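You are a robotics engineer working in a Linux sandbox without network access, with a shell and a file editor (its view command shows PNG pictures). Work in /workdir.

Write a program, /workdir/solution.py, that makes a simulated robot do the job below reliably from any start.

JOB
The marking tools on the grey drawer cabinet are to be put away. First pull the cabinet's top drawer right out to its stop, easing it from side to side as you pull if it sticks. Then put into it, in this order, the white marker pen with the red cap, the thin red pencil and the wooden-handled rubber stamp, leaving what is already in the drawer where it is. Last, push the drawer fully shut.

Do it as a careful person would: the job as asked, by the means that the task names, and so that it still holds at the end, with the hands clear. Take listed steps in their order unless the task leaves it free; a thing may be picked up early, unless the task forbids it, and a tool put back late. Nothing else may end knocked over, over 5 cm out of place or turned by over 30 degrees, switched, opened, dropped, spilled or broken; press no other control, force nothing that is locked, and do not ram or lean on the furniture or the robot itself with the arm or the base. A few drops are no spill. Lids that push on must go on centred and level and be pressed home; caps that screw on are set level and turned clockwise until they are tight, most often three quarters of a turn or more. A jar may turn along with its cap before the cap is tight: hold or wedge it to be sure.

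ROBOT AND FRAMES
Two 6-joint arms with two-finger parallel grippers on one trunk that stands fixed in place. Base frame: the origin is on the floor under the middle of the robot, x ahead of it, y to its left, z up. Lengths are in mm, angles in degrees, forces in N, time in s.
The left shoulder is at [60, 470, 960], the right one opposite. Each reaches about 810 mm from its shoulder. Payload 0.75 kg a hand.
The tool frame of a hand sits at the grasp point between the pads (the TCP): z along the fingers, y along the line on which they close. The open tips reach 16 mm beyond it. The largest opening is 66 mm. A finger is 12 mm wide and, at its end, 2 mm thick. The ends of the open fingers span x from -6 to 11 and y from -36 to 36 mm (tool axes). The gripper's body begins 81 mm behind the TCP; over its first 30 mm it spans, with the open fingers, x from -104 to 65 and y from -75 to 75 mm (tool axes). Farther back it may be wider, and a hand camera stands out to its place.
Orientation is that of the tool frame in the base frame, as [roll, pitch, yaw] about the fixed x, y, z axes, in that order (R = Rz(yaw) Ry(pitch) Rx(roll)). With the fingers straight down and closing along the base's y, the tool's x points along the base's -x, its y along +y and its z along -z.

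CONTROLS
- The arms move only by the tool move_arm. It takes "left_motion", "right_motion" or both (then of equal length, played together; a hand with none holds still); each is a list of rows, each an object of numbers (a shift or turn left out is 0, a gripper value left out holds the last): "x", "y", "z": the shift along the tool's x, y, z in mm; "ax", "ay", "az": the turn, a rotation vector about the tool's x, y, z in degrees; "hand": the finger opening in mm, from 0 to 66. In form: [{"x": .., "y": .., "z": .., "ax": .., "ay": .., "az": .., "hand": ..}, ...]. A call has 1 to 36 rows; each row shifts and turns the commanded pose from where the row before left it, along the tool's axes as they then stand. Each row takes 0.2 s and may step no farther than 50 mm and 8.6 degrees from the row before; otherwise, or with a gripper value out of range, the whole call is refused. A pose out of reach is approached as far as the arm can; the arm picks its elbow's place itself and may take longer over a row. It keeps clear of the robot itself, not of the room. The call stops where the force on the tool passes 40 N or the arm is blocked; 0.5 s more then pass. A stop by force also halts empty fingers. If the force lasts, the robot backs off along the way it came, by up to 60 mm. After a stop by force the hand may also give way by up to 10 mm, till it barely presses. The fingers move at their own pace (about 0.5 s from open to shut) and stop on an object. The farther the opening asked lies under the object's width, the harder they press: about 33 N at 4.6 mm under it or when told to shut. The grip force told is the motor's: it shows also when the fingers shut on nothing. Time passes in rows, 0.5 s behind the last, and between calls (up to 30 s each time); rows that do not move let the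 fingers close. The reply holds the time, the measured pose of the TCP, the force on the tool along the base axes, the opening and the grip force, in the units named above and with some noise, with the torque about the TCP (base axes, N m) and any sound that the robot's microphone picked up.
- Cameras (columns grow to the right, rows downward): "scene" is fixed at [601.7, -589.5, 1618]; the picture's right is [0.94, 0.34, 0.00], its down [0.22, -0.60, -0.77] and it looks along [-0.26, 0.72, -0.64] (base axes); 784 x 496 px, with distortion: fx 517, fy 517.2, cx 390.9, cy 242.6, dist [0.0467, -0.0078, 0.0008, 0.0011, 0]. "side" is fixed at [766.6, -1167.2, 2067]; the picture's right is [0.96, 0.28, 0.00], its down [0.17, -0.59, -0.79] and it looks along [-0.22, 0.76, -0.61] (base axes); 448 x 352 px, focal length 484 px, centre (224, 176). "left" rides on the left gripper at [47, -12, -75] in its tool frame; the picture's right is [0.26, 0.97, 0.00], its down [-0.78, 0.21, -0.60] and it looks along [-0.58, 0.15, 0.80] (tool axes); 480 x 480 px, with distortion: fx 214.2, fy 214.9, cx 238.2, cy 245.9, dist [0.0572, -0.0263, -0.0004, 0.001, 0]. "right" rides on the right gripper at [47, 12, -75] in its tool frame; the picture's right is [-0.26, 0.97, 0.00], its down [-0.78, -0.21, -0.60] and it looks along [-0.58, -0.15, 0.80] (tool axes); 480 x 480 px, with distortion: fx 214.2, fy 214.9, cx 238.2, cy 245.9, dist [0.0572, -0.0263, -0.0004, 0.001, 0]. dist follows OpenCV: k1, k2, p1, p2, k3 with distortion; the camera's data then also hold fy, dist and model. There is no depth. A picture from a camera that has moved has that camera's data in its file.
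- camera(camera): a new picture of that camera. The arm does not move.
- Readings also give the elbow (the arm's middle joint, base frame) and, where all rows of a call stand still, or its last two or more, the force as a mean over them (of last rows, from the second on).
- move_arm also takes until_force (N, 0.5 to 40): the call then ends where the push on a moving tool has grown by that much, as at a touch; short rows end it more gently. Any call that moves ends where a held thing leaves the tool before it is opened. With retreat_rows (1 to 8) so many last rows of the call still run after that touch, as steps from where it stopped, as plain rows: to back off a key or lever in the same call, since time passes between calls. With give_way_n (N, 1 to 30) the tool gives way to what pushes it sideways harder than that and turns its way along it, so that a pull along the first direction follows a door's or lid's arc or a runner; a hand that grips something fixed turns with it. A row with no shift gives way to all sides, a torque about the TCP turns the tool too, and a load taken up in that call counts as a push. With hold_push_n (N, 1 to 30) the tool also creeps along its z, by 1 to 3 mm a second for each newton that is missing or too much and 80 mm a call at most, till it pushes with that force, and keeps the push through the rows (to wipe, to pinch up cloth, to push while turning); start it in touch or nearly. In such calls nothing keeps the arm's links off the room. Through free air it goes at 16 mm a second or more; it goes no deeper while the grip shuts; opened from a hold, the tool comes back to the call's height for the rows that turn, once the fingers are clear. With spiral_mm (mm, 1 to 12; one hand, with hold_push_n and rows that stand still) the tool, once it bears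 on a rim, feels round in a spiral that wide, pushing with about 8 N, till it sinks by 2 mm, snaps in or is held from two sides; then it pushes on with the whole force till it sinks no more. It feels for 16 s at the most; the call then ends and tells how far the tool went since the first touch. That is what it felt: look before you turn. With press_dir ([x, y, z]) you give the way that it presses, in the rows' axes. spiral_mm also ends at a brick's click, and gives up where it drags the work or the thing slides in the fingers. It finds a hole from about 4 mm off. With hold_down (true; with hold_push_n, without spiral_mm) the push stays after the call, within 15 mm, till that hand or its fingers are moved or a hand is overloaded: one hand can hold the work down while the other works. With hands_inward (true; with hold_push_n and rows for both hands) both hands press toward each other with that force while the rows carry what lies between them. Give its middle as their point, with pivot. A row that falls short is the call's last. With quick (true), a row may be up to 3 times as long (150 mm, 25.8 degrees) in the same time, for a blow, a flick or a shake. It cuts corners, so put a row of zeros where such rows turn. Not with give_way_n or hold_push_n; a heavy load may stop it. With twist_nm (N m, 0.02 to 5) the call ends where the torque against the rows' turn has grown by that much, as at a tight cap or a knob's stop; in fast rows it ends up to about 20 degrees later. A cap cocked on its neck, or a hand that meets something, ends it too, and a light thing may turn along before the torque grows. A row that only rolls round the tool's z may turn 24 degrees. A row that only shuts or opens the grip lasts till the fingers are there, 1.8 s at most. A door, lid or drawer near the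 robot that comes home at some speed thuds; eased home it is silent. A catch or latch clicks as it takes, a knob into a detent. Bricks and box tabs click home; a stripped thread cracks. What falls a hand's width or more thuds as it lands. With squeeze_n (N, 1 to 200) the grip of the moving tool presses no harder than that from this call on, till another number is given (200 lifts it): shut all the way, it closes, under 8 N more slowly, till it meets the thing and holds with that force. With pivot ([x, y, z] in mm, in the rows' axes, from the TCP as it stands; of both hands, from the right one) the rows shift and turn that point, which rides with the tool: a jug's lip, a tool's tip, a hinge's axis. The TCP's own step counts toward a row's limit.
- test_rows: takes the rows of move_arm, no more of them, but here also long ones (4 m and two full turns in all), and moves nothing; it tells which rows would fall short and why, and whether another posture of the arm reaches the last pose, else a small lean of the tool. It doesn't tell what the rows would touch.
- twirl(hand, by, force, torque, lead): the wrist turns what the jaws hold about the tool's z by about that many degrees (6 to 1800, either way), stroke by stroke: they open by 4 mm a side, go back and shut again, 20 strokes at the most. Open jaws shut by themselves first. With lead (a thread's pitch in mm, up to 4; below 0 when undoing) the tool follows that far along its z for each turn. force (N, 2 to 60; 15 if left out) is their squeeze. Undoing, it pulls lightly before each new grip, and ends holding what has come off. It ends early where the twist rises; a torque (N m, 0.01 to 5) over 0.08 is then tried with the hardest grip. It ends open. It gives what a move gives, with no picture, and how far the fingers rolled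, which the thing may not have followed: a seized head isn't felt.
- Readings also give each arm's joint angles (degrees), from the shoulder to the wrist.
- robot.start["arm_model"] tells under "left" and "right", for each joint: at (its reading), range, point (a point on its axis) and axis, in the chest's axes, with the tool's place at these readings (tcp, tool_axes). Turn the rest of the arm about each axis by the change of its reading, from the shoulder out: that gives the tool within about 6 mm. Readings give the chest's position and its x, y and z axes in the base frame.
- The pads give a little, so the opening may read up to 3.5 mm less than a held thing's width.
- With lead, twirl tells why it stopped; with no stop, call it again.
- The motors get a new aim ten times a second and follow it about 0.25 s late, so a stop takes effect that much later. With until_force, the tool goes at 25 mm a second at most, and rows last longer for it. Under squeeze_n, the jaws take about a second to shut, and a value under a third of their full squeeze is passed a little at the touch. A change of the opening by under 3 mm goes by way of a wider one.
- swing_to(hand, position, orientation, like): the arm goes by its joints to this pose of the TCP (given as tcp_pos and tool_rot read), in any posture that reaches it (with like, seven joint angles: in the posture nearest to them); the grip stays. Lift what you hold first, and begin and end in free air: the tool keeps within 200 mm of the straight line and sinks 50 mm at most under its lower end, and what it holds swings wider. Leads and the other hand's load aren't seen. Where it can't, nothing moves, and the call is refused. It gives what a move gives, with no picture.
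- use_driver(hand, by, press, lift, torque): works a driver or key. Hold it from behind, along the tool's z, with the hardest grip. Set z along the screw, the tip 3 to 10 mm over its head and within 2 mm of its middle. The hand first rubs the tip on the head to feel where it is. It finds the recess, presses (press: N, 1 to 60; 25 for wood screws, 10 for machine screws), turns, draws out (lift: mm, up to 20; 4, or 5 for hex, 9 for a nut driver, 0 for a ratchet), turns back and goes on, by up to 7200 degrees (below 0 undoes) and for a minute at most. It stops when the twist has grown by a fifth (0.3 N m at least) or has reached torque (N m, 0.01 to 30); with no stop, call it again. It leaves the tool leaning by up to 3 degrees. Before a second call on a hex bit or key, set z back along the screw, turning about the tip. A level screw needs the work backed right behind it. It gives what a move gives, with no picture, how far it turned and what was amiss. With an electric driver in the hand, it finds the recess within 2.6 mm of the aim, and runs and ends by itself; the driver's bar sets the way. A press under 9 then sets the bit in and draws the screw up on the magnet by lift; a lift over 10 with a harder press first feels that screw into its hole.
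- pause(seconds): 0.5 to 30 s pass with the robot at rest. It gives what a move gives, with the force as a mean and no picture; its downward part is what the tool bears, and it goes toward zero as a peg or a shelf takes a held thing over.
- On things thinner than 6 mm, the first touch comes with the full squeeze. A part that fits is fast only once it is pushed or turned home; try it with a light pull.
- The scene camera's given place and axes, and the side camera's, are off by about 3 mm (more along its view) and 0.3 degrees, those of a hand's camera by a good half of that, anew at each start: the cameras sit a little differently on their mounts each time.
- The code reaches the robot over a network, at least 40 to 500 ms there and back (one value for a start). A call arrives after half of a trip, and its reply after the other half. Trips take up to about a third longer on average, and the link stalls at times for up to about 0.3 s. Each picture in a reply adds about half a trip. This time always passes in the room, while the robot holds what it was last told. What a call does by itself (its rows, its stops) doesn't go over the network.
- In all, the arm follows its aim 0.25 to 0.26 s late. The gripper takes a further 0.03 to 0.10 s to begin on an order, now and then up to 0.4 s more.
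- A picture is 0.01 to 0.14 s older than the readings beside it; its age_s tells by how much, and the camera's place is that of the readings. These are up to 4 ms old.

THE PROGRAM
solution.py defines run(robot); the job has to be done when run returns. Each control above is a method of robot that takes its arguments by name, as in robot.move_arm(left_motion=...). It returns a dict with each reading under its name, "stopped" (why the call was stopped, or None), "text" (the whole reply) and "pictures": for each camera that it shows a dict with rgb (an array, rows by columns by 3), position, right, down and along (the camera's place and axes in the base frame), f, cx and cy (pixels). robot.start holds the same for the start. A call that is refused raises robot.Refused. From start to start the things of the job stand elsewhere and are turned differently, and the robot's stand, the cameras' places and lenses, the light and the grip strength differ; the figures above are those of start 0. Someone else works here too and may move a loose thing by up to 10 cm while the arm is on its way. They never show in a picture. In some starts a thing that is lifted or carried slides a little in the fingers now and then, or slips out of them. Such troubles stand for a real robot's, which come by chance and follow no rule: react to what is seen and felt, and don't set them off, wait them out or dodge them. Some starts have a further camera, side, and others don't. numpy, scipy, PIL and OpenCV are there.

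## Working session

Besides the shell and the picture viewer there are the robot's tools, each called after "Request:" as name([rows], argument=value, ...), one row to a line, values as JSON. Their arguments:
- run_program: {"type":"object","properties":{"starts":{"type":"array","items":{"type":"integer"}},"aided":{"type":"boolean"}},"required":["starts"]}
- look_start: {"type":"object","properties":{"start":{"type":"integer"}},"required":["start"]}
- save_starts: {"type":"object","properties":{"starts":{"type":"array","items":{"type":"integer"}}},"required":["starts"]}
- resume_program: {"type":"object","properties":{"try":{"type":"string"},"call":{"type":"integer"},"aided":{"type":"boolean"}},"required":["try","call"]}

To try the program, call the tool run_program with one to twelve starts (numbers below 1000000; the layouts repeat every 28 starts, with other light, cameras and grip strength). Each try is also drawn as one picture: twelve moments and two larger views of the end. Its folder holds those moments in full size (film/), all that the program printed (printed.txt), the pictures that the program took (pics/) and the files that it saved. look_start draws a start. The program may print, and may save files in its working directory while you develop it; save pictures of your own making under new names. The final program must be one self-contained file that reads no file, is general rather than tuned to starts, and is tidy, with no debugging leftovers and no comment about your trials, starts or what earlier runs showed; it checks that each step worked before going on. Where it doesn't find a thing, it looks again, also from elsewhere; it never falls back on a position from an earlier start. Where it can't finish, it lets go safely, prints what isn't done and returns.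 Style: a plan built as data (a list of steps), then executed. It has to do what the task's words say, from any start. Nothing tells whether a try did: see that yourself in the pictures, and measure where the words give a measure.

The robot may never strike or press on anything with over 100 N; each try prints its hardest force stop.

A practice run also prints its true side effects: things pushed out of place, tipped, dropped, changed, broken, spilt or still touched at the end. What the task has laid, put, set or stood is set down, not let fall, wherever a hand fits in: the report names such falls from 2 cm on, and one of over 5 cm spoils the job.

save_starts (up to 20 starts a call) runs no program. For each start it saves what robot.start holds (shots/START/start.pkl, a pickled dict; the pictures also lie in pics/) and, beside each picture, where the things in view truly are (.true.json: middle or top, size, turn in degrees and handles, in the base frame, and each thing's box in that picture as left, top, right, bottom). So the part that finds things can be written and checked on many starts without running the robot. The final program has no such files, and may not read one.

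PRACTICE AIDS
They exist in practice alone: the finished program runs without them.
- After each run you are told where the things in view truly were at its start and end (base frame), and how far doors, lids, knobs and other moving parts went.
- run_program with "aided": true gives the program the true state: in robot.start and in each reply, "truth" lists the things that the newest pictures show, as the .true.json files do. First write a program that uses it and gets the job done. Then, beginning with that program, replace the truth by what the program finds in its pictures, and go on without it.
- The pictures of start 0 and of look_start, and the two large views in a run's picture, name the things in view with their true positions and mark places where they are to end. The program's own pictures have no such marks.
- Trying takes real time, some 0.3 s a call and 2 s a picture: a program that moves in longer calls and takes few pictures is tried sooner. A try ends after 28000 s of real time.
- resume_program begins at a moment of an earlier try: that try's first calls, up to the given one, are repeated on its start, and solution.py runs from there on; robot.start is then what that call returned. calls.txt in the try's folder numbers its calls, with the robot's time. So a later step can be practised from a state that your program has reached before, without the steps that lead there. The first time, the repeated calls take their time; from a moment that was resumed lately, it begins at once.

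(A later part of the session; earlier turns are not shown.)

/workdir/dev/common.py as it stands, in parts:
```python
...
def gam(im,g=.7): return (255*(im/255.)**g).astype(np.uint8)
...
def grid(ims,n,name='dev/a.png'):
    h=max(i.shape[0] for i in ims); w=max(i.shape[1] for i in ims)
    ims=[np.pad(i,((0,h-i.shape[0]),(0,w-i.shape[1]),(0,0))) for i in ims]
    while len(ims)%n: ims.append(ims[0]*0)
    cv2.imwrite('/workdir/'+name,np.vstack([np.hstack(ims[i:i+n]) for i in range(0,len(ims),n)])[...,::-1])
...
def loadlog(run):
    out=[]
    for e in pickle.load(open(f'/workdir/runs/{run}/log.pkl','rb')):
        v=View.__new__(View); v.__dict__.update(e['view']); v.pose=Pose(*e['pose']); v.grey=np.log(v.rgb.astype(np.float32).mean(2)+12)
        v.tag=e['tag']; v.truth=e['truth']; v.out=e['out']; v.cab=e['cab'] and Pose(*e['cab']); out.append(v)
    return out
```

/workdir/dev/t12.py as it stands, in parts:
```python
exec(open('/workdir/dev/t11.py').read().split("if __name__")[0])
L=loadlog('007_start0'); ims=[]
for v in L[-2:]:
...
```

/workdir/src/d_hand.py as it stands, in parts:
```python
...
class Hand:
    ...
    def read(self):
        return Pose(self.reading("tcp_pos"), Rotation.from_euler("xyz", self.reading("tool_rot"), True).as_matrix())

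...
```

```bash
cd /workdir && cat src/d_hand.py src/e_room.py
```

```text
# ---------------------------------------------------------------- a hand

STICTION = np.array([0.22, 1.0, 0.55, 0.22, 0.3, 0.25])     # degrees by which a joint trails its aim


class Hand:
    """One arm. It takes and tells true poses: its readings with the error its camera last measured."""

    def __init__(self, robot, side):
        self.robot, self.side, self.readings = robot, side, robot.start
        self.arm = Linkage(robot.start["arm_model"][side], np.array(robot.start["chest position"], float))
        self.aim = self.read
        self.sag, self.lean = np.zeros(6), np.zeros(6)      # of each joint's aim; which way friction acts
        self.error, self.measured_at = np.zeros(6), None
        self.opening = WIDE_OPEN
        self.load = np.zeros((0, 3))        # outline of what it carries, in tool axes
        self.lens = View(robot.start["pictures"].get(side) or self.picture())
        self.lens.pose = self.read.inverse() @ self.lens.pose
        self.rest = Pose(self.arm.shoulder + [230, 0, 200], tool_axes(-UP, np.array([0.0, 1, 0])))

    def reading(self, name):
        return np.array(self.readings[f"{self.side}_{name}"], float)

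    @property
    def read(self):
        return Pose(self.reading("tcp_pos"), Rotation.from_euler("xyz", self.reading("tool_rot"), True).as_matrix())

    @property
    def angles(self):
        return self.arm.angles(self.read)

    @property
    def pose(self):
        return nudged(self.read, self.error, self.read.p)

    @property
    def width(self):
        return float(self.reading("gripper_width"))

    def outline(self):
        return np.vstack([GRIPPER_BODY, finger_points(max(self.opening, self.width)), self.load])

    def play(self, path, **options):
        """Lead the aim through these poses. False if the robot stopped on the way."""
        for first in range(0, len(path), 36):
            rows, aims = [], [self.aim, *path[first:first + 36]]
            for before, after in zip(aims, aims[1:]):
                step = before.inverse() @ after
                values = [*step.p, *turn_vector(step.R), self.opening]
                rows.append(dict(zip(("x", "y", "z", "ax", "ay", "az", "hand"), map(float, values))))
            self.readings = self.robot.move_arm(**{f"{self.side}_motion": rows}, **options)
            self.aim, text = aims[-1], self.readings["text"]
            note_move(self, len(rows), options)  #DEV
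            if "on the row's line" in text:
                last = aims[min(int(re.search(r"stopped in row (\d+)", text)[1]), len(rows)) - 1:][:2]
                along = unit(last[1].p - last[0].p + 1e-9)
                self.aim = last[1].shifted(along * (along @ (self.read.p - last[1].p)))
            elif self.readings["stopped"] or "out of reach" in text:
                self.aim = self.read
            else:
                continue
            self.lean = np.clip((self.arm.angles(self.aim) - self.angles - self.sag) / STICTION, -1, 1)
            return False
        return True

    def follow(self, angles, pace, touching=False, **options):
        """Take the joints through these angles, aiming ahead of them by what friction holds back."""
        aims = [self.arm.angles(self.aim)]
        for before, after in zip(angles, angles[1:]):
            self.lean = np.clip(self.lean + (after - before) / 0.06, -1, 1)
            aims.append(after + self.sag + self.lean * STICTION)
        aims = np.array(aims)
        poses = self.arm.forward(aims)[0]
        turns = np.linalg.norm(turn_vector(inverse(poses.R[:-1]) @ poses.R[1:]), axis=1)
        steps = np.linalg.norm(np.diff(poses.p, axis=0), axis=1)
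        rows = np.cumsum(np.r_[0, np.maximum(steps / np.r_[max(pace, 10), np.full(len(steps) - 1, pace)], turns / 6.5) + 1e-6])
        ticks = np.linspace(0, rows[-1], int(rows[-1]) + 2)[1:]
        poses = self.arm.forward(np.column_stack([np.interp(ticks, rows, q) for q in aims.T]))[0]
        free = self.play([poses[k] for k in range(len(ticks))], **options)
        if free and not touching:
            self.sag = np.clip(self.sag + 0.7 * (angles[-1] - self.angles), -3.5, 3.5)
        return free

    def line(self, target, pace=20, **options):
        """Go straight from where the hand is to the target, by so many mm a row."""
        start, goal = self.read, nudged(target, -self.error, target.p)
        t = np.linspace(0, 1, int(np.linalg.norm(goal.p - start.p) / 2) + 6)[:, None]
        path = Pose(start.p + t * (goal.p - start.p), turn(t * turn_vector(goal.R @ start.R.T)) @ start.R)
        angles = np.unwrap(self.arm.angles(path), period=360, axis=0)
        angles[:, 2] = np.maximum(angles[:, 2], 9)
        free = self.follow(angles, pace, **options)
        note("   miss", target.p - self.pose.p, "sag", self.sag)  #DEV
        return free

    def settle(self, target, tolerance=2.5):
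        for _ in range(3):
            if np.linalg.norm(target.p - self.pose.p) < tolerance or not self.line(target):
                break
        if np.linalg.norm(target.p - self.pose.p) > tolerance + 5:
            raise Trouble(f"the {self.side} hand can't get to its place")

    def travel(self, target, solids, pace=36, margin=22):
        """Go round the solids to the target. False if the robot stopped on the way."""
        goal = nudged(target, -self.error, target.p)
        return self.follow(self.arm.route(self.read, goal, self.outline(), solids, margin), pace)

    def set_opening(self, opening, **options):
        self.opening = opening
        self.play([self.aim] * 2, **options)

    def picture(self):
        return self.robot.camera(camera=self.side)["pictures"][self.side]

    def view(self, picture=None):
        """A picture from the hand's camera, posed as the readings have it."""
        view = View(picture or self.picture())
        tool = view.pose @ self.lens.pose.inverse()
        view.pivot = tool.p
        for points in (*np.split(finger_points(self.width), 2), self.load):
            if len(points):
                view.cover(tool.place(points), 5)
        view.seen[-20:] = 0
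        return view

    def look(self, cabinet, out, out_doubt=1.0):
        """A view lined up with the cabinet. The hand learns its error from it."""
        view = self.view()
        moved = 1e3 if self.measured_at is None else np.linalg.norm((self.angles - self.measured_at) * JOINT_LEVER)
        fresh = min(moved / 700, 1)
        expected = self.error * (1 - fresh ** 2)
        view.pose = start = nudged(view.pose, expected, view.pivot)
        prior = (0.3 + 0.7 * fresh) * np.array([7, 7, 6, 2.8, 2.8, 2.8])
        fit = align(view, cabinet, out, view.pivot + expected[:3], (*prior, out_doubt))
        note_look(self, view, fit, prior)  #DEV
        if not fit.is_good:
            view.pose = start
            return view, None
        self.error = np.r_[expected[:3] + fit.change[:3], turn_vector(turn(fit.change[3:6]) @ turn(expected[3:]))]
        self.measured_at = self.angles
        return view, fit

# ---------------------------------------------------------------- what is known of the room

STAND = Box((-250, -640, 780), (200, 640, 835))


class Room:
    """The robot, the cabinet and the things on it and in it, as far as they have been seen."""

    def __init__(self, robot):
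        self.robot = robot
        self.hands = [Hand(robot, "left"), Hand(robot, "right")]
        self.cameras = {name: None for name in ("scene", "side") if name in robot.start["pictures"]}
        self.cabinet, self.out = None, 0.0
        self.tools, self.on_top, self.in_drawer = {}, [], []

    @property
    def pull(self):
        return -self.cabinet.R[:, 1]

    def fixtures(self, out, but=None):
        """All that stands in the room with the drawer so far out, but for one thing."""
        boxes = cabinet_solids(self.cabinet, out) + [
            STAND, Box((-2000, DEPTH + 5, 0), (2000, DEPTH + 500, 2500), self.cabinet),
            Box((-62, -47, 0), (62, 0, BOW_HEIGHT - DRAWER_PITCH + 8), self.cabinet)]
        if but != "handle":
            boxes.append(Box((-62, -47 - out, BOW_HEIGHT - 8), (62, -out, BOW_HEIGHT + 8), self.cabinet))
        return boxes + [tool.box(3) for name, tool in self.tools.items() if name != but] + self.on_top + self.in_drawer

    def solids(self, hand, but=None):
        """All that this hand must keep clear of."""
        others = [box for other in self.hands if other is not hand for box in other.arm.boxes(other.pose)]
        return self.fixtures(self.out, but) + others

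    def go(self, hand, target, **options):
        if not hand.travel(target, self.solids(hand), **options):
            raise Trouble(f"the {hand.side} arm was stopped on its way")

    def park(self, hand):
        if np.linalg.norm(hand.pose.p - hand.rest.p) > 40:
            self.go(hand, hand.rest)

    def fixed_view(self, name, picture=None):
        view = View(picture or self.robot.camera(camera=name)["pictures"][name])
        view.pose = self.cameras[name] or view.pose
        cube = block((-26, -26, -26), (26, 26, 26))
        for hand in self.hands:
            links = hand.arm.forward(hand.arm.angles(hand.pose))[1]
            for start, end in ((hand.arm.shoulder, links[5]), (links[5], links[-1])):
                view.cover(np.vstack([start + cube, end + cube]))
            view.cover(hand.pose.place(hand.outline()))
        return view

    def find_cabinet(self):
        pictures = self.robot.start["pictures"]
        views = [self.fixed_view(name, pictures[name]) for name in self.cameras]
        views += [hand.view(pictures.get(hand.side)) for hand in self.hands]
        self.cabinet, merit = locate_cabinet(views, np.array([hand.arm.shoulder for hand in self.hands]))
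        note_cabinet(self, merit)  #DEV
        for name, view in zip(self.cameras, views):
            if align(view, self.cabinet, 0, view.pose.p, (5, 5, 5, 0.4, 0.4, 0.4, 1)).is_good:
                self.cameras[name] = view.pose

    def vantage(self, hand, points):
        """A free pose from which the hand's camera sees many of the points, and which those are."""
        x, y, z, yaw, pitch = options(*[range(-200, 201, 50)] * 2, (110, 170, 230), range(0, 360, 30), (0, 20, 40))
        R = turn(np.outer(yaw, UP)) @ turn(np.outer(pitch, [0, 1, 0])) @ hand.rest.R
        poses = Pose(np.column_stack([x, y, z + TOP]) + points.mean(0) * [1, 1, 0], R)
        poses = poses[hand.arm.slack(poses) > 6]
        local = poses.inverse().place(points)
        hand.lens.seen[:] = 1
        for finger in np.split(finger_points(WIDE_OPEN), 2):
            hand.lens.cover(finger, 12)
        sees = hand.lens.sample(np.pad(hand.lens.seen[15:-25, 15:-15], ((15, 25), (15, 15))), hand.lens.project(local)) > 0
        eyes = (poses @ hand.lens.pose).p
        for solid in cabinet_solids(self.cabinet, self.out):
            sees &= ~solid.hides(eyes[:, None], points)
        angles = hand.arm.angles(poses)
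        effort = np.linalg.norm((angles - hand.arm.angles(hand.pose)) * JOINT_LEVER, axis=1)
        score = (sees * np.minimum(330 / np.linalg.norm(local, axis=-1), 1) ** 2).mean(1) - effort / 6000
        best = np.argsort(-score)[:150]
        best = best[hand.arm.clearance(angles[best], hand.outline(), self.solids(hand)) > 30]
        if len(best) == 0:
            raise Trouble("no place to look from")
        return poses[best[0]], sees[best[0]]
```

```bash
cd /workdir && cat src/f_drawer.py dev/x1.py dev/log.py dev/build.py dev/lg.sh dev/common.py dev/fake.py
```

```text
# ---------------------------------------------------------------- working the drawer

HANDLE_OPENING, STAND_OFF = 36.0, 100.0


def drawer_grips():
    """Ways to pinch the handle's bar or the top of the front, in cabinet axes, and how awkward each is."""
    x, tilt, lean, flip, depth = options((-40, -30, -18, 0, 18, 30, 40), range(10, 91, 10),
                                         range(-60, 61, 10), (1, -1), (2, -5))
    places, along = bow_point(x), unit(bow_point(x + 1) - bow_point(x - 1))
    awkward = np.abs(x) / 20 + np.abs(lean) / 40 + np.abs(tilt - 70) / 80 + 1.5 * (depth < 0)
    bar = pinch(places, along, tilt, lean, flip).backed(-depth[:, None])
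    x, lean, flip = options(range(-140, 141, 70), range(-30, 31, 15), (1, -1))
    places = np.outer(x, [1, 0, 0]) + [0, FRONT_THICK / 2, FRONT_TOP - 8]
    front = pinch(places, heading(0 * x), 0 * x, lean, flip)
    return (Pose(np.vstack([bar.p, front.p]), np.vstack([bar.R, front.R])),
            np.r_[awkward, 7 + np.abs(x) / 100 + np.abs(lean) / 40])


def plan_stroke(room, goal):
    """Hand, grip and end of the next stroke, such that a second stroke at most is needed after it."""
    grips, awkward = drawer_grips()
    outs = np.linspace(room.out, goal, int(abs(goal - room.out) / 12) + 2)
    ease = np.full((len(room.hands), len(awkward), len(outs)), -np.inf)
    for (h, hand), (k, out) in product(enumerate(room.hands), enumerate(outs)):
        poses = (room.cabinet @ grips).shifted(room.pull * out)
        slack = np.minimum(hand.arm.slack(poses), hand.arm.slack(poses.backed(STAND_OFF)) + 4)
        ok = np.flatnonzero(slack > 0)
        solids = room.fixtures(out, "handle")
        comfort = np.minimum.reduce([
            slack[ok], hand.arm.clearance(hand.arm.angles(poses[ok]), GRIPPER_BODY, solids) - 10,
            2 * (clearance(poses[ok].place(finger_points(HANDLE_OPENING)), solids) - 5)])
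        ease[h, ok, k] = np.where(comfort > 0, np.minimum(comfort, 14) - awkward[ok], -np.inf)
    first = np.minimum.accumulate(ease, 2)
    second = np.minimum.accumulate(ease[..., ::-1], 2)[..., ::-1].max((0, 1))
    score = np.minimum(first, second) + 0.05 * (first + second) - 10
    score[..., 0], score[..., -1] = -np.inf, first[..., -1] * 1.1
    h, grip, k = np.unravel_index(np.argmax(score), score.shape)
    if np.isinf(score[h, grip, k]):
        raise Trouble("no hand can move the drawer")
    note("stroke", room.hands[h].side, grips[grip].p, grips[grip].R[:, 2], outs[k], score[h, grip, k])  #DEV
    return room.hands[h], grips[grip], outs[k]


def take_handle(room, hand, grip):
    def pose(back):
        return (room.cabinet @ grip).shifted(room.pull * room.out).backed(back)

    for other in room.hands:
        if other is not hand:
            room.park(other)
    hand.opening = HANDLE_OPENING
    room.go(hand, pose(STAND_OFF))
    for back in (45, 25):
        fit = hand.look(room.cabinet, room.out, 4)[1]
        if fit and room.out > 10:
            room.out += fit.change[6]
        hand.settle(pose(back), 3)
    if not hand.line(pose(0), 8, touching=True):
        raise Trouble("the hand met something on its way to the handle")
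    hand.set_opening(0)
    if not 4 < hand.width < 22:
        raise Trouble("the fingers missed the handle")


def leave_handle(room, hand):
    hand.set_opening(HANDLE_OPENING)
    hand.line(hand.pose.backed(70), 15)


def haul(room, hand, distance, pace, **options):
    """Move the gripped drawer outward by this much, bearing on it only along its runners."""
    before = hand.pose
    free = hand.line(before.shifted(room.pull * distance), pace, touching=True, **options)
    room.out += (hand.pose.p - before.p) @ room.pull
    note("out", room.out)  #DEV
    return free


def slide_drawer(room, goal):
    for _ in range(3):
        hand, grip, end = plan_stroke(room, goal)
        take_handle(room, hand, grip)
        way = np.sign(goal - room.out)
        haul(room, hand, way * 8, 2)
        stalls = 0
        while (left := (end - room.out) * way) > (20 if end == goal else 3) and stalls < 3:
            stalls += not haul(room, hand, way * min(left - 15 * (end == goal), 60), 5, until_force=25)
        if end == goal:
            haul(room, hand, way * 35, 2, until_force=14)
        leave_handle(room, hand)
        if end == goal:
            return
def run(robot):
    room=Room(robot); room.find_cabinet()
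    keep('scene0',room.fixed_view('scene',robot.start['pictures']['scene']))
    room.on_top=[Box(-np.array(t['size'])/2-5,np.array(t['size'])/2+5,Pose(np.array(t['centre']),turn(UP*t['yaw']))) for t in robot.start['truth'] if 'size' in t and t['centre'][2]>950 and 'kettle' not in t['name']]
    slide_drawer(room,TRAVEL); print('open',room.out,_dr())
    for h in room.hands: room.park(h)
    keep('scene1',room.fixed_view('scene'))
    h=room.hands[0]; h.opening=66
    pts=room.cabinet.place([(x,y,FLOOR+2) for x in range(-160,161,32) for y in range(-335,-10,32)])
    for k in range(2):
        P,sees=room.vantage(h,pts); note('vantage',P.p,P.R[:,2],sees.mean()); room.go(h,P); h.look(room.cabinet,room.out,4); pts=pts[~sees]
        if len(pts)<5: break
    print([(t['name'],room.cabinet.local(np.array(t['centre'])).round(),t.get('yaw')) for t in _S['truth'].values() if 'size' in t and 'centre' in t and 820<t['centre'][2]<900 and 'drawer' not in t['name'] and abs(room.cabinet.local(np.array(t['centre']))[0])<200])
    slide_drawer(room,0); print('shut',room.out,_dr())
import pickle,time as _time
np.set_printoptions(precision=1,suppress=True,linewidth=220)
_LOG=[]; _F=open('log.txt','w'); _S={'truth':{}, 'n':0}
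def note(*a):
    print(*[round(float(x),2) if isinstance(x,(float,np.floating)) else x for x in a],file=_F,flush=True)
def _truth(rep):
    for t in rep.get('truth',[]) or []: _S['truth'][t['name']]=t
def _dr():
    t=_S['truth'].get('top decal cabinet drawer'); return t and t['now']
def note_move(h,n,opt):
    l=h.readings; _truth(l)
    extra=[x[:330] for x in l['text'].split('\n') if not x.startswith(('left_','right_','chest','time_s','stops so far')) and 'joints allow' not in x]
    import traceback; who='/'.join(f.name for f in traceback.extract_stack()[-5:-2])
    note(f" {l['time_s']} {h.side[0]} {who} n{n}",opt or '',h.pose.p,'lag',h.aim.p-h.read.p,'F',h.reading('contact_force'),'w',h.width,'dr',_dr(),*extra)
def note_look(h,v,fit,prior):
    _S['n']+=1
    note(f' look{_S["n"]}',h.side[0],'err',h.error,'chg',fit.change,'sd',np.sqrt(np.diag(fit.doubt)),fit.matched,fit.share,fit.drawer_share)
    keep(f'look{_S["n"]}',v)
def keep(tag,v):
    r=_S.get('room')
    _LOG.append(dict(tag=tag,view={k:x for k,x in v.__dict__.items() if k not in('pose','grey')},pose=(v.pose.p,v.pose.R),truth=dict(_S['truth']),out=r and r.out,cab=r and r.cabinet and (r.cabinet.p,r.cabinet.R)))
def note_cabinet(room,merit):
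    _S['room']=room; _truth(room.robot.start); note('cabinet',room.cabinet and room.cabinet.p,merit)
class Spy:
    def __init__(s,r): s._r=r
    def __getattr__(s,k): return getattr(s._r,k)
    def camera(s,**k):
        rep=s._r.camera(**k); _truth(rep); return rep
_run=run
def run(robot):
    t=_time.process_time()
    try: _run(Spy(robot))
    finally:
        pickle.dump(_LOG,open('log.pkl','wb')); note('cpu',_time.process_time()-t)
import sys,glob,re
# usage: build.py final | dev [extra.py]
s=''.join(open(f).read() for f in sorted(glob.glob('/workdir/src/[a-z]_*.py')))
if sys.argv[1]=='final':
    s=''.join(l for l in s.splitlines(True) if not l.rstrip().endswith('#DEV'))
else:
    s+='\n'+''.join(open(f).read() for f in sys.argv[2:])+open('/workdir/dev/log.py').read()
open('/workdir/solution.py','w').write(s); compile(s,'solution.py','exec'); print(len(s.splitlines()),'lines')
#!/bin/bash
# compact log: lg.sh run [pattern]
sed -E -e 's/slide_drawer\///; s/until_force/uf/; s/\/(line|travel)\/follow/:/; s/ +/ /g; s/\(right hand\)|\(left hand\)//; s/the force on the tool/F/; s/; the commanded pose.*//; s/changed by as much as was asked/UF/; s/\(the readings.*//' /workdir/runs/$1/log.txt | awk '{ if ($1=="miss") {sub(/ sag.*/,""); printf "%s", $0} else if ($1=="out") printf " %s",$0; else printf "\n%s",$0 }' | grep -E "${2:-.}" | cut -c1-${3:-260}
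import sys,glob,json,pickle,time
exec(''.join(open(f).read() for f in sorted(glob.glob('/workdir/src/[a-y]_*.py'))))
np.set_printoptions(precision=1,suppress=True,linewidth=200)
def start(s): return pickle.load(open(f'/workdir/shots/{s}/start.pkl','rb'))
def truth(s):
    return {t['name']:t for f in glob.glob(f'/workdir/shots/{s}/pics/*.true.json') for t in json.load(open(f))['things']}
def cab_of(t):
    o=unit(t['axis']); H=np.array(t['handles'][0])
    return Pose(np.array([H[0],H[1],0])-(41.5+t['now'])*o,np.column_stack([np.cross(-o,UP),-o,UP]))
def true_cab(s): return cab_of(truth(s)['top decal cabinet drawer'])
def gam(im,g=.7): return (255*(im/255.)**g).astype(np.uint8)
def draw(v,sc=1,g=.75):
    im=gam(cv2.resize(v.rgb,None,fx=sc,fy=sc),g)
    cs,_=cv2.findContours(cv2.resize(v.seen,None,fx=sc,fy=sc),cv2.RETR_LIST,cv2.CHAIN_APPROX_NONE); cv2.drawContours(im,cs,-1,(0,0,255),1)
    for p,g in zip(*getattr(v,'debug',([],[]))):
        cv2.circle(im,tuple(int(x) for x in np.rint((np.clip(p,-999,9999)+.5)*sc-.5)),1,(0,255,0) if g else (255,0,255),-1)
    return im
def grid(ims,n,name='dev/a.png'):
    h=max(i.shape[0] for i in ims); w=max(i.shape[1] for i in ims)
    ims=[np.pad(i,((0,h-i.shape[0]),(0,w-i.shape[1]),(0,0))) for i in ims]
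    while len(ims)%n: ims.append(ims[0]*0)
    cv2.imwrite('/workdir/'+name,np.vstack([np.hstack(ims[i:i+n]) for i in range(0,len(ims),n)])[...,::-1])
def rpose(d,side): return Pose(np.array(d[side+'_tcp_pos'],float),Rotation.from_euler('xyz',d[side+'_tool_rot'],degrees=True).as_matrix())
_d=start(0); LK={s:Linkage(_d['arm_model'][s],np.array([0,0,960.])) for s in ('left','right')}
def mkview(d,c):
    v=View(d['pictures'][c])
    if c in LK:
        P=rpose(d,c); v.pivot=P.p
        for f in np.split(P.place(finger_points(d[c+'_gripper_width'])),2): v.cover(f,5)
        v.seen[-20:]=0
    else:
        cube=np.array(list(product((-1,1),repeat=3)))*26
        for s in LK:
            P=rpose(d,s); links=LK[s].forward(LK[s].angles(P))[1]
            for a,b in ((LK[s].shoulder,links[5]),(links[5],links[-1])): v.cover(np.vstack([a+cube,b+cube]))
            v.cover(P.place(np.vstack([GRIPPER_BODY,finger_points(66)])))
    return v
TN={'marker':'marker pen','pencil':'pencil','stamp':'rubber stamp'}
def topgrey(v,C):
    P=C.place([(x,y,950) for x in range(-190,191,20) for y in range(15,440,20)]); uv=v.project(P); uv=uv[v.sample(v.seen,uv)>0]
    f=colour_features(v.rgb); return np.array([np.median(v.sample(f[...,k],uv)) for k in range(3)])

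def loadlog(run):
    out=[]
    for e in pickle.load(open(f'/workdir/runs/{run}/log.pkl','rb')):
        v=View.__new__(View); v.__dict__.update(e['view']); v.pose=Pose(*e['pose']); v.grey=np.log(v.rgb.astype(np.float32).mean(2)+12)
        v.tag=e['tag']; v.truth=e['truth']; v.out=e['out']; v.cab=e['cab'] and Pose(*e['cab']); out.append(v)
    return out
exec(open('/workdir/dev/common.py').read())
def note(*a):
    if VERB: print(*[round(float(x),2) if isinstance(x,(float,np.floating)) else x for x in a])
VERB=True
def note_move(*a): pass
def note_look(*a): pass
def note_cabinet(*a): pass
class Fake:
    def __init__(s,n):
        s.start=start(n); s.P={k:rpose(s.start,k) for k in LK}; s.d=dict(s.start); s.rows=0; s.trace=[]
    def move_arm(s,left_motion=None,right_motion=None,**k):
        side='left' if left_motion else 'right'
        for r in left_motion or right_motion:
            p=np.array([r['x'],r['y'],r['z']]); a=np.array([r['ax'],r['ay'],r['az']])
            assert np.linalg.norm(p)<=50 and np.linalg.norm(a)<=8.6,(p,a)
            s.P[side]=s.P[side]@Pose(p,turn(a)); s.rows+=1; s.trace.append(s.P[side].p)
        s.d=dict(s.d); s.d[side+'_tcp_pos']=s.P[side].p; s.d[side+'_tool_rot']=Rotation.from_matrix(s.P[side].R).as_euler('xyz',True); s.d[side+'_gripper_width']=max(r['hand'],8)
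        return s.d
STICTION=STICTION*0+1e-6
Hand.look=lambda s,*a,**k:(None,None)
def tbox(t,m=5): h=np.array(t['size'])/2+m; return Box(-h,h,Pose(np.array(t['centre']),turn(UP*t['yaw'])))
def fakeroom(n):
    room=Room(Fake(n)); room.cabinet=true_cab(n); room.on_top=[tbox(t) for k,t in truth(n).items() if k in TN.values() or 'tape' in k]; return room
```

```bash
cd /workdir && cat dev/t7.py dev/t8.py dev/t14.py dev/show.py && python dev/t8.py && python - <<'E'
import json
for t in json.load(open('/workdir/shots/0/pics/000_scene.true.json'))['things']: print(t)
E
ls shots shots/0/pics runs/010_start2 runs/010_start2/pics
```

```text
exec(open('/workdir/dev/common.py').read())
c=sys.argv[1]
for s in map(int,sys.argv[2:]):
    d=start(s); C=true_cab(s); t=time.time(); v=mkview(d,c); T=truth(s)
    f=align(v,C,0,v.pivot if c=='left' else v.pose.p,(5,5,5,2.8,2.8,2.8,1) if c=='left' else (3,3,3,.3,.3,.3,1))
    ev=colour_evidence(v,topgrey(v,C)); o=f'{s:2d}'
    def allowed(P,m):
        L=C.local(P); return (abs(L[...,0])<215+m)&(abs(L[...,1]-225)<230+m)
    for n in SHAPES:
        for sh in SHAPES[n]:
            r=find_shape(v,ev,sh,950,allowed); tt=T[TN[n]]
            if r is None: o+=f' | {n[:3]} none'; continue
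            e=(r.pose.p-tt['centre'])@turn(UP*tt['yaw']); da=(turn_vector(r.pose.R)[2]-tt['yaw']+90)%180-90
            o+=f' | {n[:3]} {e[0]:.0f},{e[1]:.0f},{da:.0f} q{r.quality:.2f} s{r.seen:.1f}' if sh is SHAPES[n][0] else f' ly{r.quality:.2f}'
    print(o,f'{time.time()-t:.0f}s')
exec(open('/workdir/dev/common.py').read())
for s in range(28):
    d=start(s); C=true_cab(s); T=truth(s); o=f'{s:2d} cab {C.p[:2]} {turn_vector(C.R)[2]:.0f} R{rpose(d,"right").p} cams {"".join(c[0:2] for c in d["pictures"])}'
    for n,t in T.items():
        if n in TN.values() or 'tape' in n:
            L=C.local(np.array(t['centre'])); o+=f' {n[:3]}({L[0]:.0f},{L[1]:.0f},{t["yaw"]-turn_vector(C.R)[2]:.0f})'
    print(o)
print(json.dumps(truth(0),indent=0).replace('\n',' ')[:3500])
exec(open('/workdir/dev/fake.py').read())
_note=note
def note(*a):
    if a[0]=='stroke': _note(*a)
for n in map(int,sys.argv[1:]):
    room=fakeroom(n); t=time.time(); print(n)
    try:
        slide_drawer(room,TRAVEL); room.out=TRAVEL
        for h in room.hands: room.park(h)
        slide_drawer(room,0)
    except Trouble as e: print('TROUBLE',e)
    print(room.robot.rows,time.time()-t)
exec(open('/workdir/dev/common.py').read())
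L=loadlog(sys.argv[1]); print([v.tag for v in L])
sel=[v for v in L if not sys.argv[2:] or v.tag in sys.argv[2:] or v.tag[4:] in sys.argv[2:]]
grid([draw(v,1,.6) for v in sel],min(3,len(sel)))
 0 cab [500.  187.5] 0 R[ 286.3  -50.1 1118.5] cams scrilesi mar(41,130,25) pen(-35,252,13) rub(-169,224,37) tap(102,312,-90)
 1 cab [500.  187.5] 0 R[ 300.3 -470.1 1158.6] cams scrilesi mar(-137,28,-162) pen(-123,300,-21) rub(-178,204,175)
 2 cab [500.  187.5] 0 R[ 300.2 -470.1 1158.6] cams scrilesi mar(-54,138,-120) pen(-146,78,86) rub(-189,52,81) tap(96,312,-90)
 3 cab [500.  187.5] 0 R[ 300.3 -469.9 1158.3] cams scrilesi mar(-2,86,-170) pen(-110,380,65) rub(-169,224,-139)
 4 cab [450.  187.5] 0 R[ 300.3 -469.7 1158.7] cams scrilesi mar(17,228,130) pen(-61,348,-149) rub(-149,92,124) tap(166,312,-90)
 5 cab [500.  187.5] 0 R[ 300.6 -470.1 1158.1] cams scrilesi mar(117,78,-99) pen(15,178,-2) rub(-61,84,-163)
 6 cab [550.  187.5] 0 R[ 286.2  -50.7 1118.4] cams scrilesi mar(-83,220,-71) pen(-7,200,-104) rub(-133,78,-84)
 7 cab [500.  187.5] 0 R[ 300.8 -470.1 1157.8] cams scrilesi mar(111,76,-53) pen(-151,228,47) rub(-42,22,50)
 8 cab [500.  187.5] 0 R[ 300.  -470.3 1158.1] cams scrilesi mar(36,126,-154) pen(23,286,32) rub(-170,50,-88) tap(163,312,-90)
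 9 cab [600.  187.5] 0 R[ 287.4  -41.3 1118.9] cams scrilesi mar(-49,96,90) pen(-156,144,38) rub(-157,44,-34)
10 cab [500.  187.5] 0 R[ 300.5 -470.  1158.7] cams scrilesi mar(94,80,30) pen(-71,340,168) rub(-65,50,-28)
11 cab [550.  187.5] 0 R[ 283.8  -59.3 1118.1] cams scrilesi mar(40,78,-60) pen(-51,166,74) rub(-142,70,-154)
12 cab [450.  187.5] 0 R[ 300.5 -470.3 1158.6] cams scrilesi mar(57,64,-83) pen(-143,302,-147) rub(-132,126,160) tap(130,360,-90)
13 cab [450.  187.5] 0 R[ 300.7 -470.3 1158.1] cams scrilesi mar(35,90,-116) pen(-130,270,-50) rub(-186,20,-21) tap(130,280,-90)
14 cab [500.  187.5] 0 R[ 286.7  -46.5 1117.8] cams scrilesi mar(59,70,164) pen(-119,152,-136) rub(-88,26,6) tap(188,312,-90)
15 cab [500.  187.5] 0 R[ 300.3 -470.1 1158.5] cams scrilesi mar(15,66,-51) pen(-37,336,144) rub(-130,64,-45)
16 cab [500.  187.5] 0 R[ 300.4 -470.5 1158.1] cams scrilesi mar(56,56,15) pen(41,318,83) rub(-47,200,-1)
17 cab [432.7 769.3] 45 R[ 300.6 -470.  1158.5] cams scrilesi mar(37,122,101) pen(-103,333,-203) rub(-97,130,-150)
18 cab [450.  187.5] 0 R[ 286.4  -48.9 1118.6] cams scrilesi mar(108,54,94) pen(-77,86,1) rub(-32,136,-79) tap(182,312,-90)
19 cab [450.  187.5] 0 R[ 300.3 -469.8 1158.3] cams scrilesi mar(68,192,9) pen(29,304,-7) rub(-138,36,-132) tap(184,312,-90)
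20 cab [450.  187.5] 0 R[ 300.5 -470.  1158.1] cams scrilesi mar(-48,34,-13) pen(-46,310,-63) rub(-143,254,-171) tap(130,354,-90)
21 cab [500.  187.5] 0 R[ 300.4 -470.1 1158.3] cams scrilesi mar(-1,162,-134) pen(-125,334,-139) rub(-160,224,72) tap(154,312,-90)
22 cab [500.  187.5] 0 R[ 285.   -56.8 1118.2] cams scrilesi mar(38,36,-16) pen(-2,170,-164) rub(-93,66,-139)
23 cab [500.  187.5] 0 R[ 300.4 -470.3 1158.5] cams scrilesi mar(91,152,-95) pen(-46,368,-82) rub(-97,148,80)
24 cab [500.  187.5] 0 R[ 300.4 -470.6 1158.8] cams scrilesi mar(-31,88,-70) pen(-105,334,-178) rub(-143,60,174) tap(98,312,-90)
25 cab [500.  187.5] 0 R[ 301.  -470.2 1158.1] cams scrilesi mar(56,112,84) pen(-109,354,-136) rub(-188,34,127)
26 cab [500.  187.5] 0 R[ 300.9 -469.5 1158.2] cams scrilesi mar(70,58,50) pen(-103,232,-139) rub(-103,24,118)
27 cab [500.  187.5] 0 R[ 300.4 -470.6 1158.6] cams scrilesi mar(73,110,16) pen(-15,322,-124) rub(-129,38,79)
{ "top decal cabinet drawer": { "name": "top decal cabinet drawer", "centre": [ 500.0, 317.0, 855.0 ], "handles": [ [ 500.0, 146.0, 874.0 ] ], "moves": "slides", "axis": [ 0.0, -1.0, 0.0 ], "now": 0.0, "shut_open": [ 0.0, 365.0 ] }, "marker pen": { "name": "marker pen", "centre": [ 541.0, 318.0, 959.0 ], "size": [ 135.0, 20.0, 18.0 ], "yaw": 25.0, "tilt": 0, "foot_top_z": [ 950.0, 968.0 ], "box": [ 219, 252, 245, 316 ] }, "pencil": { "name": "pencil", "centre": [ 465.0, 440.0, 954.0 ], "size": [ 172.0, 8.0, 8.0 ], "yaw": 13.0, "tilt": 0, "foot_top_z": [ 950.0, 958.0 ], "box": [ 308, 213, 345, 302 ] }, "rubber stamp": { "name": "rubber stamp", "centre": [ 331.0, 412.0, 988.0 ], "size": [ 60.0, 30.0, 77.0 ], "yaw": 37.0, "tilt": 0, "foot_top_z": [ 950.0, 1027.0 ], "box": [ 345, 142, 416, 213 ] }, "tape dispenser": { "name": "tape dispenser", "centre":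 [ 602.0, 500.0, 986.0 ], "size": [ 150.0, 58.0, 72.0 ], "yaw": -90.0, "tilt": 0, "foot_top_z": [ 950.0, 1022.0 ], "box": [ 275, 306, 334, 358 ] }, "second decal cabinet drawer": { "name": "second decal cabinet drawer", "centre": [ 500.0, 317.0, 742.0 ], "handles": [ [ 500.0, 146.0, 760.0 ] ], "moves": "slides", "axis": [ 0.0, -1.0, 0.0 ], "now": 0.0, "shut_open": [ 0.0, 365.0 ] } }
{'name': 'top decal cabinet drawer', 'centre': [500.0, 317.0, 855.0], 'handles': [[500.0, 146.0, 874.0]], 'moves': 'slides', 'axis': [0.0, -1.0, 0.0], 'now': 0.0, 'shut_open': [0.0, 365.0], 'box': [388, 243, 573, 325]}
{'name': 'marker pen', 'centre': [541.0, 318.0, 959.0], 'size': [135.0, 20.0, 18.0], 'yaw': 25.0, 'tilt': 0, 'foot_top_z': [950.0, 968.0], 'box': [477, 212, 543, 223]}
{'name': 'pencil', 'centre': [465.0, 440.0, 954.0], 'size': [172.0, 8.0, 8.0], 'yaw': 13.0, 'tilt': 0, 'foot_top_z': [950.0, 958.0], 'box': [449, 180, 526, 187]}
{'name': 'rubber stamp', 'centre': [331.0, 412.0, 988.0], 'size': [60.0, 30.0, 77.0], 'yaw': 37.0, 'tilt': 0, 'foot_top_z': [950.0, 1027.0], 'box': [414, 150, 442, 185]}
{'name': 'tape dispenser', 'centre': [602.0, 500.0, 986.0], 'size': [150.0, 58.0, 72.0], 'yaw': -90.0, 'tilt': 0, 'foot_top_z': [950.0, 1022.0], 'box': [533, 145, 570, 201]}
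{'name': 'second decal cabinet drawer', 'centre': [500.0, 317.0, 742.0], 'handles': [[500.0, 146.0, 760.0]], 'moves': 'slides', 'axis': [0.0, -1.0, 0.0], 'now': 0.0, 'shut_open': [0.0, 365.0], 'box': [388, 281, 561, 360]}
runs/010_start2:
calls.txt
film
film.png
log.pkl
log.txt
pics
printed.txt
solution.py

runs/010_start2/pics:
000_left.json
000_left.png
000_right.json
000_right.png
000_scene.json
000_scene.png
000_side.json
000_side.png
005_right.json
005_right.png
008_right.json
008_right.png
030_scene.json
030_scene.png
032_left.json
032_left.png
035_left.json
035_left.png
040_right.json
040_right.png
042_right.json
042_right.png

shots:
0
1
10
11
12
13
14
15
16
17
18
19
2
20
21
22
23
24
25
26
27
3
4
5
6
7
8
9

shots/0/pics:
000_left.json
000_left.png
000_left.true.json
000_right.json
000_right.png
000_right.true.json
000_scene.json
000_scene.png
000_scene.true.json
000_side.json
000_side.png
000_side.true.json
```

View /workdir/start0/pics/000_scene.png

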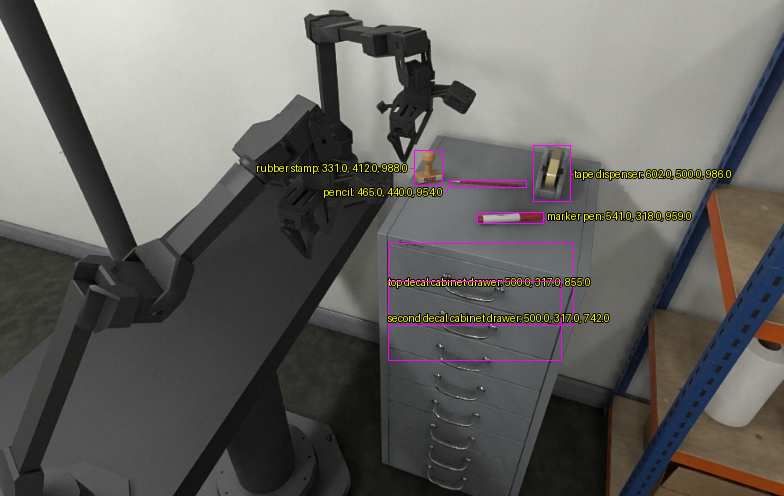

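```bash
cd /workdir && dev/lg.sh 010_start2 . 230 | head -90
```

```text
cabinet [500.3 190.9 0. ] 238.34
stroke right [-17.5 -39.1 873.7] [ 0.3 1. -0.2] 365.0 13.71
 31.9 l go: n7 [ 288.8 472.4 1158.5] lag [-4.2 -0.8 2.6] F [ 9.6 -0.4 7.5] w 65.9 dr 0.0
 39.2 r go: n33 [457.8 56. 878.8] lag [-1.4 2.6 3.8] F [-12.3 -13.7 6.1] w 35.9 dr 0.0
 look1 r err [0. 0. 0. 0. 0. 0.] chg [-12.5 4.3 -13.2 -3.3 -2.9 1.7 0. ] sd [2.1 0.7 0.5 0.2 0.2 0.3 4. ] 180 0.8 0.0
 40.8 r settle: n3 [470.4 107.3 875.5] lag [-1.8 4.3 5.3] F [-13.5 -15.6 6.4] w 35.9 dr 0.0 miss [0.7 1.8 5.8]
 41.8 r settle: n2 [471.5 109.3 879.3] lag [-1.5 4.9 31.4] F [-5. -4.6 -3.6] w 35.9 dr 0.0 miss [-0.4 -0.2 2. ]
 look2 r err [-12.5 4.3 -13.2 -3.3 -2.9 1.7] chg [-0.6 1. -0. -0.2 -0.2 -0.9 0. ] sd [1.6 0.4 0.4 0.2 0.1 0.2 4. ] 146 0.76 0.0
 43.4 r settle: n3 [475.2 127.3 877. ] lag [-1.6 4.4 6. ] F [-14.7 -18.2 7. ] w 35.9 dr 0.0 miss [1.1 0.8 0.9]
 44.8 r take_handle: n4 [482. 153. 873.1] lag [-1.8 2.9 6.4] F [-15.2 -19.8 7.4] w 35.9 dr 0.0 miss [ 0.8 -1.2 0.5]
 45.9 r take_handle/set_opening n2 [481.8 153. 871.5] lag [-1.6 2.9 8. ] F [-13. -17.4 6. ] w 7.8 dr -0.0
 47.9 r haul: n7 [482.2 146.3 871.9] lag [ 0.4 -0.5 24.7] F [21.2 27.3 -9.2] w 7.8 dr 6.1 miss [-0.4 -1.3 -0.4] out 6.7
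 51.0 r haul: n12 {'uf': 25} [483.6 87.9 872.5] lag [ 0.3 -1.4 23.6] F [18.2 20.8 -7.3] w 7.8 dr 63.7 miss [-1.4 -1.6 -0.6] out 65.1
 53.9 r haul: n12 {'uf': 25} [483.9 30.7 872.7] lag [ 1. -2.8 22.2] F [16.1 16.3 -8.5] w 7.8 dr 120.7 miss [-0.3 -2.8 -0.2] out 122.3
 56.9 r haul: n12 {'uf': 25} [483.9 -26.1 872.5] lag [ 1.5 -3.4 21.4] F [ 16.2 14.9 -10.3] w 7.8 dr 177.0 miss [ 0. -3.2 0.2] out 179.1
 59.9 r haul: n12 {'uf': 25} [483.8 -82.5 872.4] lag [ 1.7 -3.9 20.2] F [ 14.4 11.3 -11. ] w 7.8 dr 233.3 miss [ 0.1 -3.6 0.1] out 235.5
 62.9 r haul: n12 {'uf': 25} [ 483.5 -138.3 872.4] lag [ 2. -4.7 19. ] F [ 15.8 11.2 -12.3] w 7.8 dr 288.9 miss [ 0.3 -4.2 0. ] out 291.3
 65.8 r haul: n12 {'uf': 25} [ 483.1 -190.7 872. ] lag [ 2.1 -6.8 18.5] F [ 11.9 7.9 -11.8] w 7.8 dr 341.2 miss [ 0.4 -6.3 0.4] out 343.7
 66.8 r haul: n2 {'uf': 25} [ 483. -192.7 871.9] lag [ 1.9 -4.9 18.2] F [ 12.2 7.3 -10.5] w 7.8 dr 343.3 miss [ 0.1 -4.3 0.1] out 345.7
 71.0 r haul: n17 {'uf': 14} [ 482.6 -214.5 872.1] lag [ 2.2 -13.8 17.4] F [ 0.8 0.8 -1.2] w 7.8 dr 365.0 stopped in row 17 : F UF miss [ 0.4 -13.2 -0.2] out 367.5
 72.2 r leave_handle/set_opening n2 [ 482.6 -214.5 872.1] lag [ 2.2 -0.3 17.6] F [-1.6 0.2 2.6] w 35.7 dr 365.0
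 73.8 r leave_handle: n5 [ 465.1 -281.3 871.4] lag [ 0.8 -1. 24.3] F [ 11.8 0.9 -11.2] w 35.7 dr 365.0 miss [-0.7 -0.4 8. ]
 80.6 r go: n31 [ 289.4 -465.3 1159.9] lag [-12.4 -1.1 13.4] F [ 1. 1.1 -8.6] w 35.7 dr 365.0
vantage [ 450.3 165.9 1060. ] [ 0.3 -0.6 -0.8] 0.88
 85.6 l go: n20 [ 447.8 162.8 1051.2] lag [-0. -3.1 -2.6] F [0. 0.5 5.3] w 65.9 dr 365.0
 look3 l err [0. 0. 0. 0. 0. 0.] chg [ 1.8 9.5 2.4 -1.4 2.9 -0.1 -1.9] sd [1.4 0.4 0.5 0.2 0.3 0.1 1.8] 234 0.8 0.87
vantage [ 422.9 189. 1060. ] [ 0.2 -0.3 -0.9] 0.93
 88.0 l go: n4 [ 423.2 187.4 1059.8] lag [ 1.3 -2.4 1.4] F [-11. 10. -7.1] w 65.9 dr 365.0
 look4 l err [ 1.8 9.5 2.4 -1.4 2.9 -0.1] chg [-0.6 1.9 -1.3 0.4 0.4 0.6 0. ] sd [1.9 0.4 1.1 0.3 0.4 0.1 4. ] 188 0.77 0.78
stroke right [-17.5 -39.1 873.7] [ 0.3 1. -0.2] 0.0 13.71
 102.0 l go: n20 [ 288.4 473. 1161.6] lag [-4.9 -0.6 3.7] F [ 9.5 -1.6 8.3] w 65.9 dr 365.0
 108.8 r go: n31 [ 456.8 -312.8 886.8] lag [ 0. -0.5 8.6] F [ 3.2 -0.1 4.8] w 35.7 dr 365.0
 look5 r err [-12.7 5.2 -12.8 -3.4 -3. 0.7] chg [-5.1 2.1 -7.3 -2.4 -0.3 1.9 -3.3] sd [2.1 2.4 0.5 0.2 0.1 0.3 2.4] 195 0.82 0.9
 110.5 r settle: n4 [ 470.4 -254.2 881.7] lag [ 4.7 0.6 11.6] F [-12. -2. 6.2] w 35.7 dr 365.0 miss [ 0.7 -1. -0.3]
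 look6 r err [ -9.4 3.8 -11.5 -3.5 -1.4 2.1] chg [-0.5 0.8 -0.5 -0.1 0.1 0.2 1. ] sd [1.6 2. 0.3 0.1 0.1 0.2 2. ] 173 0.91 0.9
 111.8 r settle: n1 [ 475.9 -236.9 877.8] lag [ 4.9 0.7 12.2] F [-11.7 -2.7 6.7] w 35.7 dr 365.0 miss [ 0.5 -0.3 0.1]
 113.1 r take_handle: n4 [ 483.7 -212.7 873.7] lag [ 3.9 0.2 12.6] F [-12. -2.5 7.1] w 35.7 dr 365.0 miss [-0.8 -0.7 -0.1]
 114.3 r take_handle/set_opening n2 [ 484.2 -212.8 872.2] lag [ 3.4 0.3 14.1] F [-11.4 -3.4 5.3] w 7.8 dr 365.0
 115.7 r haul: n4 [ 484.4 -206.8 872.3] lag [ 4.5 3. 12.7] F [-16.1 -8.2 9.5] w 7.8 dr 359.0 miss [-0.2 2. -0.1] out 359.17
 118.6 r haul: n12 {'uf': 25} [ 485.1 -149. 872.7] lag [ 3.5 3.4 13.2] F [-15.8 -8.8 9.5] w 7.8 dr 301.2 miss [-0.7 2.2 -0.4] out 301.37
 121.6 r haul: n12 {'uf': 25} [485.5 -91.3 873.2] lag [ 3.3 3.7 14.1] F [-15.6 -10.9 9.1] w 7.8 dr 243.6 miss [-0.4 2.3 -0.5] out 243.67
 124.6 r haul: n12 {'uf': 25} [485.8 -35.5 873.3] lag [ 2.7 5.8 15.5] F [-13.6 -13.1 6.8] w 7.8 dr 188.3 miss [-0.3 4.2 -0.1] out 187.87
 127.5 r haul: n12 {'uf': 25} [486.1 20.4 873.5] lag [ 2.1 5.9 16.4] F [-13.3 -15. 7.9] w 7.8 dr 132.5 miss [-0.3 4.1 -0.2] out 131.97
 130.5 r haul: n12 {'uf': 25} [486.1 76.1 873.5] lag [ 1. 6.5 17.2] F [-12.7 -16.9 8.6] w 7.8 dr 77.4 miss [-0. 4.3 0. ] out 76.27
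 133.5 r haul: n12 {'uf': 25} [485.1 132.7 873.3] lag [ 1.3 5.8 18.4] F [-15.5 -22.1 8.6] w 7.8 dr 21.5 miss [1. 3.4 0.2] out 19.67
 136.7 r haul: n17 {'uf': 14} [485.5 155.5 872.6] lag [-0.5 14.8 19.6] F [ 6.1 6.4 -1.2] w 7.6 dr -0.0 heard: click stopped in row 14 : F passed its limit at 40 N  miss [-0.4 12.2 0.7] out -3.13
 137.9 r leave_handle/set_opening n2 [485.1 155.5 872.1] lag [0.4 0. 0.5] F [ 5.5 7.2 -4. ] w 35.5 dr -0.0
 140.1 r leave_handle: n8 [466.2 88.8 901. ] lag [ 1.8 -2. 17.1] F [14.8 16.2 -9.2] w 35.5 dr 1.6 miss [ -1.3 0.6 -17.9]
cpu 51.92
```

```bash
cd /workdir && cat > dev/v3.py <<'E'
exec(open('/workdir/dev/common.py').read())
ims=[]
for run in ['007_start0','008_start1','008_start6','010_start2','010_start9','010_start17']:
    L=loadlog(run); tags=[v.tag for v in L]
    i=tags.index('scene1'); v=L[i+1]; print(run,v.tag,v.out)
    ims.append(gam(v.rgb,.7))
grid(ims,3)
E
python dev/v3.py
```

```text
007_start0 look5 366.19917697406174
008_start1 look3 364.8050514342523
008_start6 look3 365.7044266693392
010_start2 look3 367.50015863869015
010_start9 look5 363.897195976507
010_start17 look5 367.4988548740406
```

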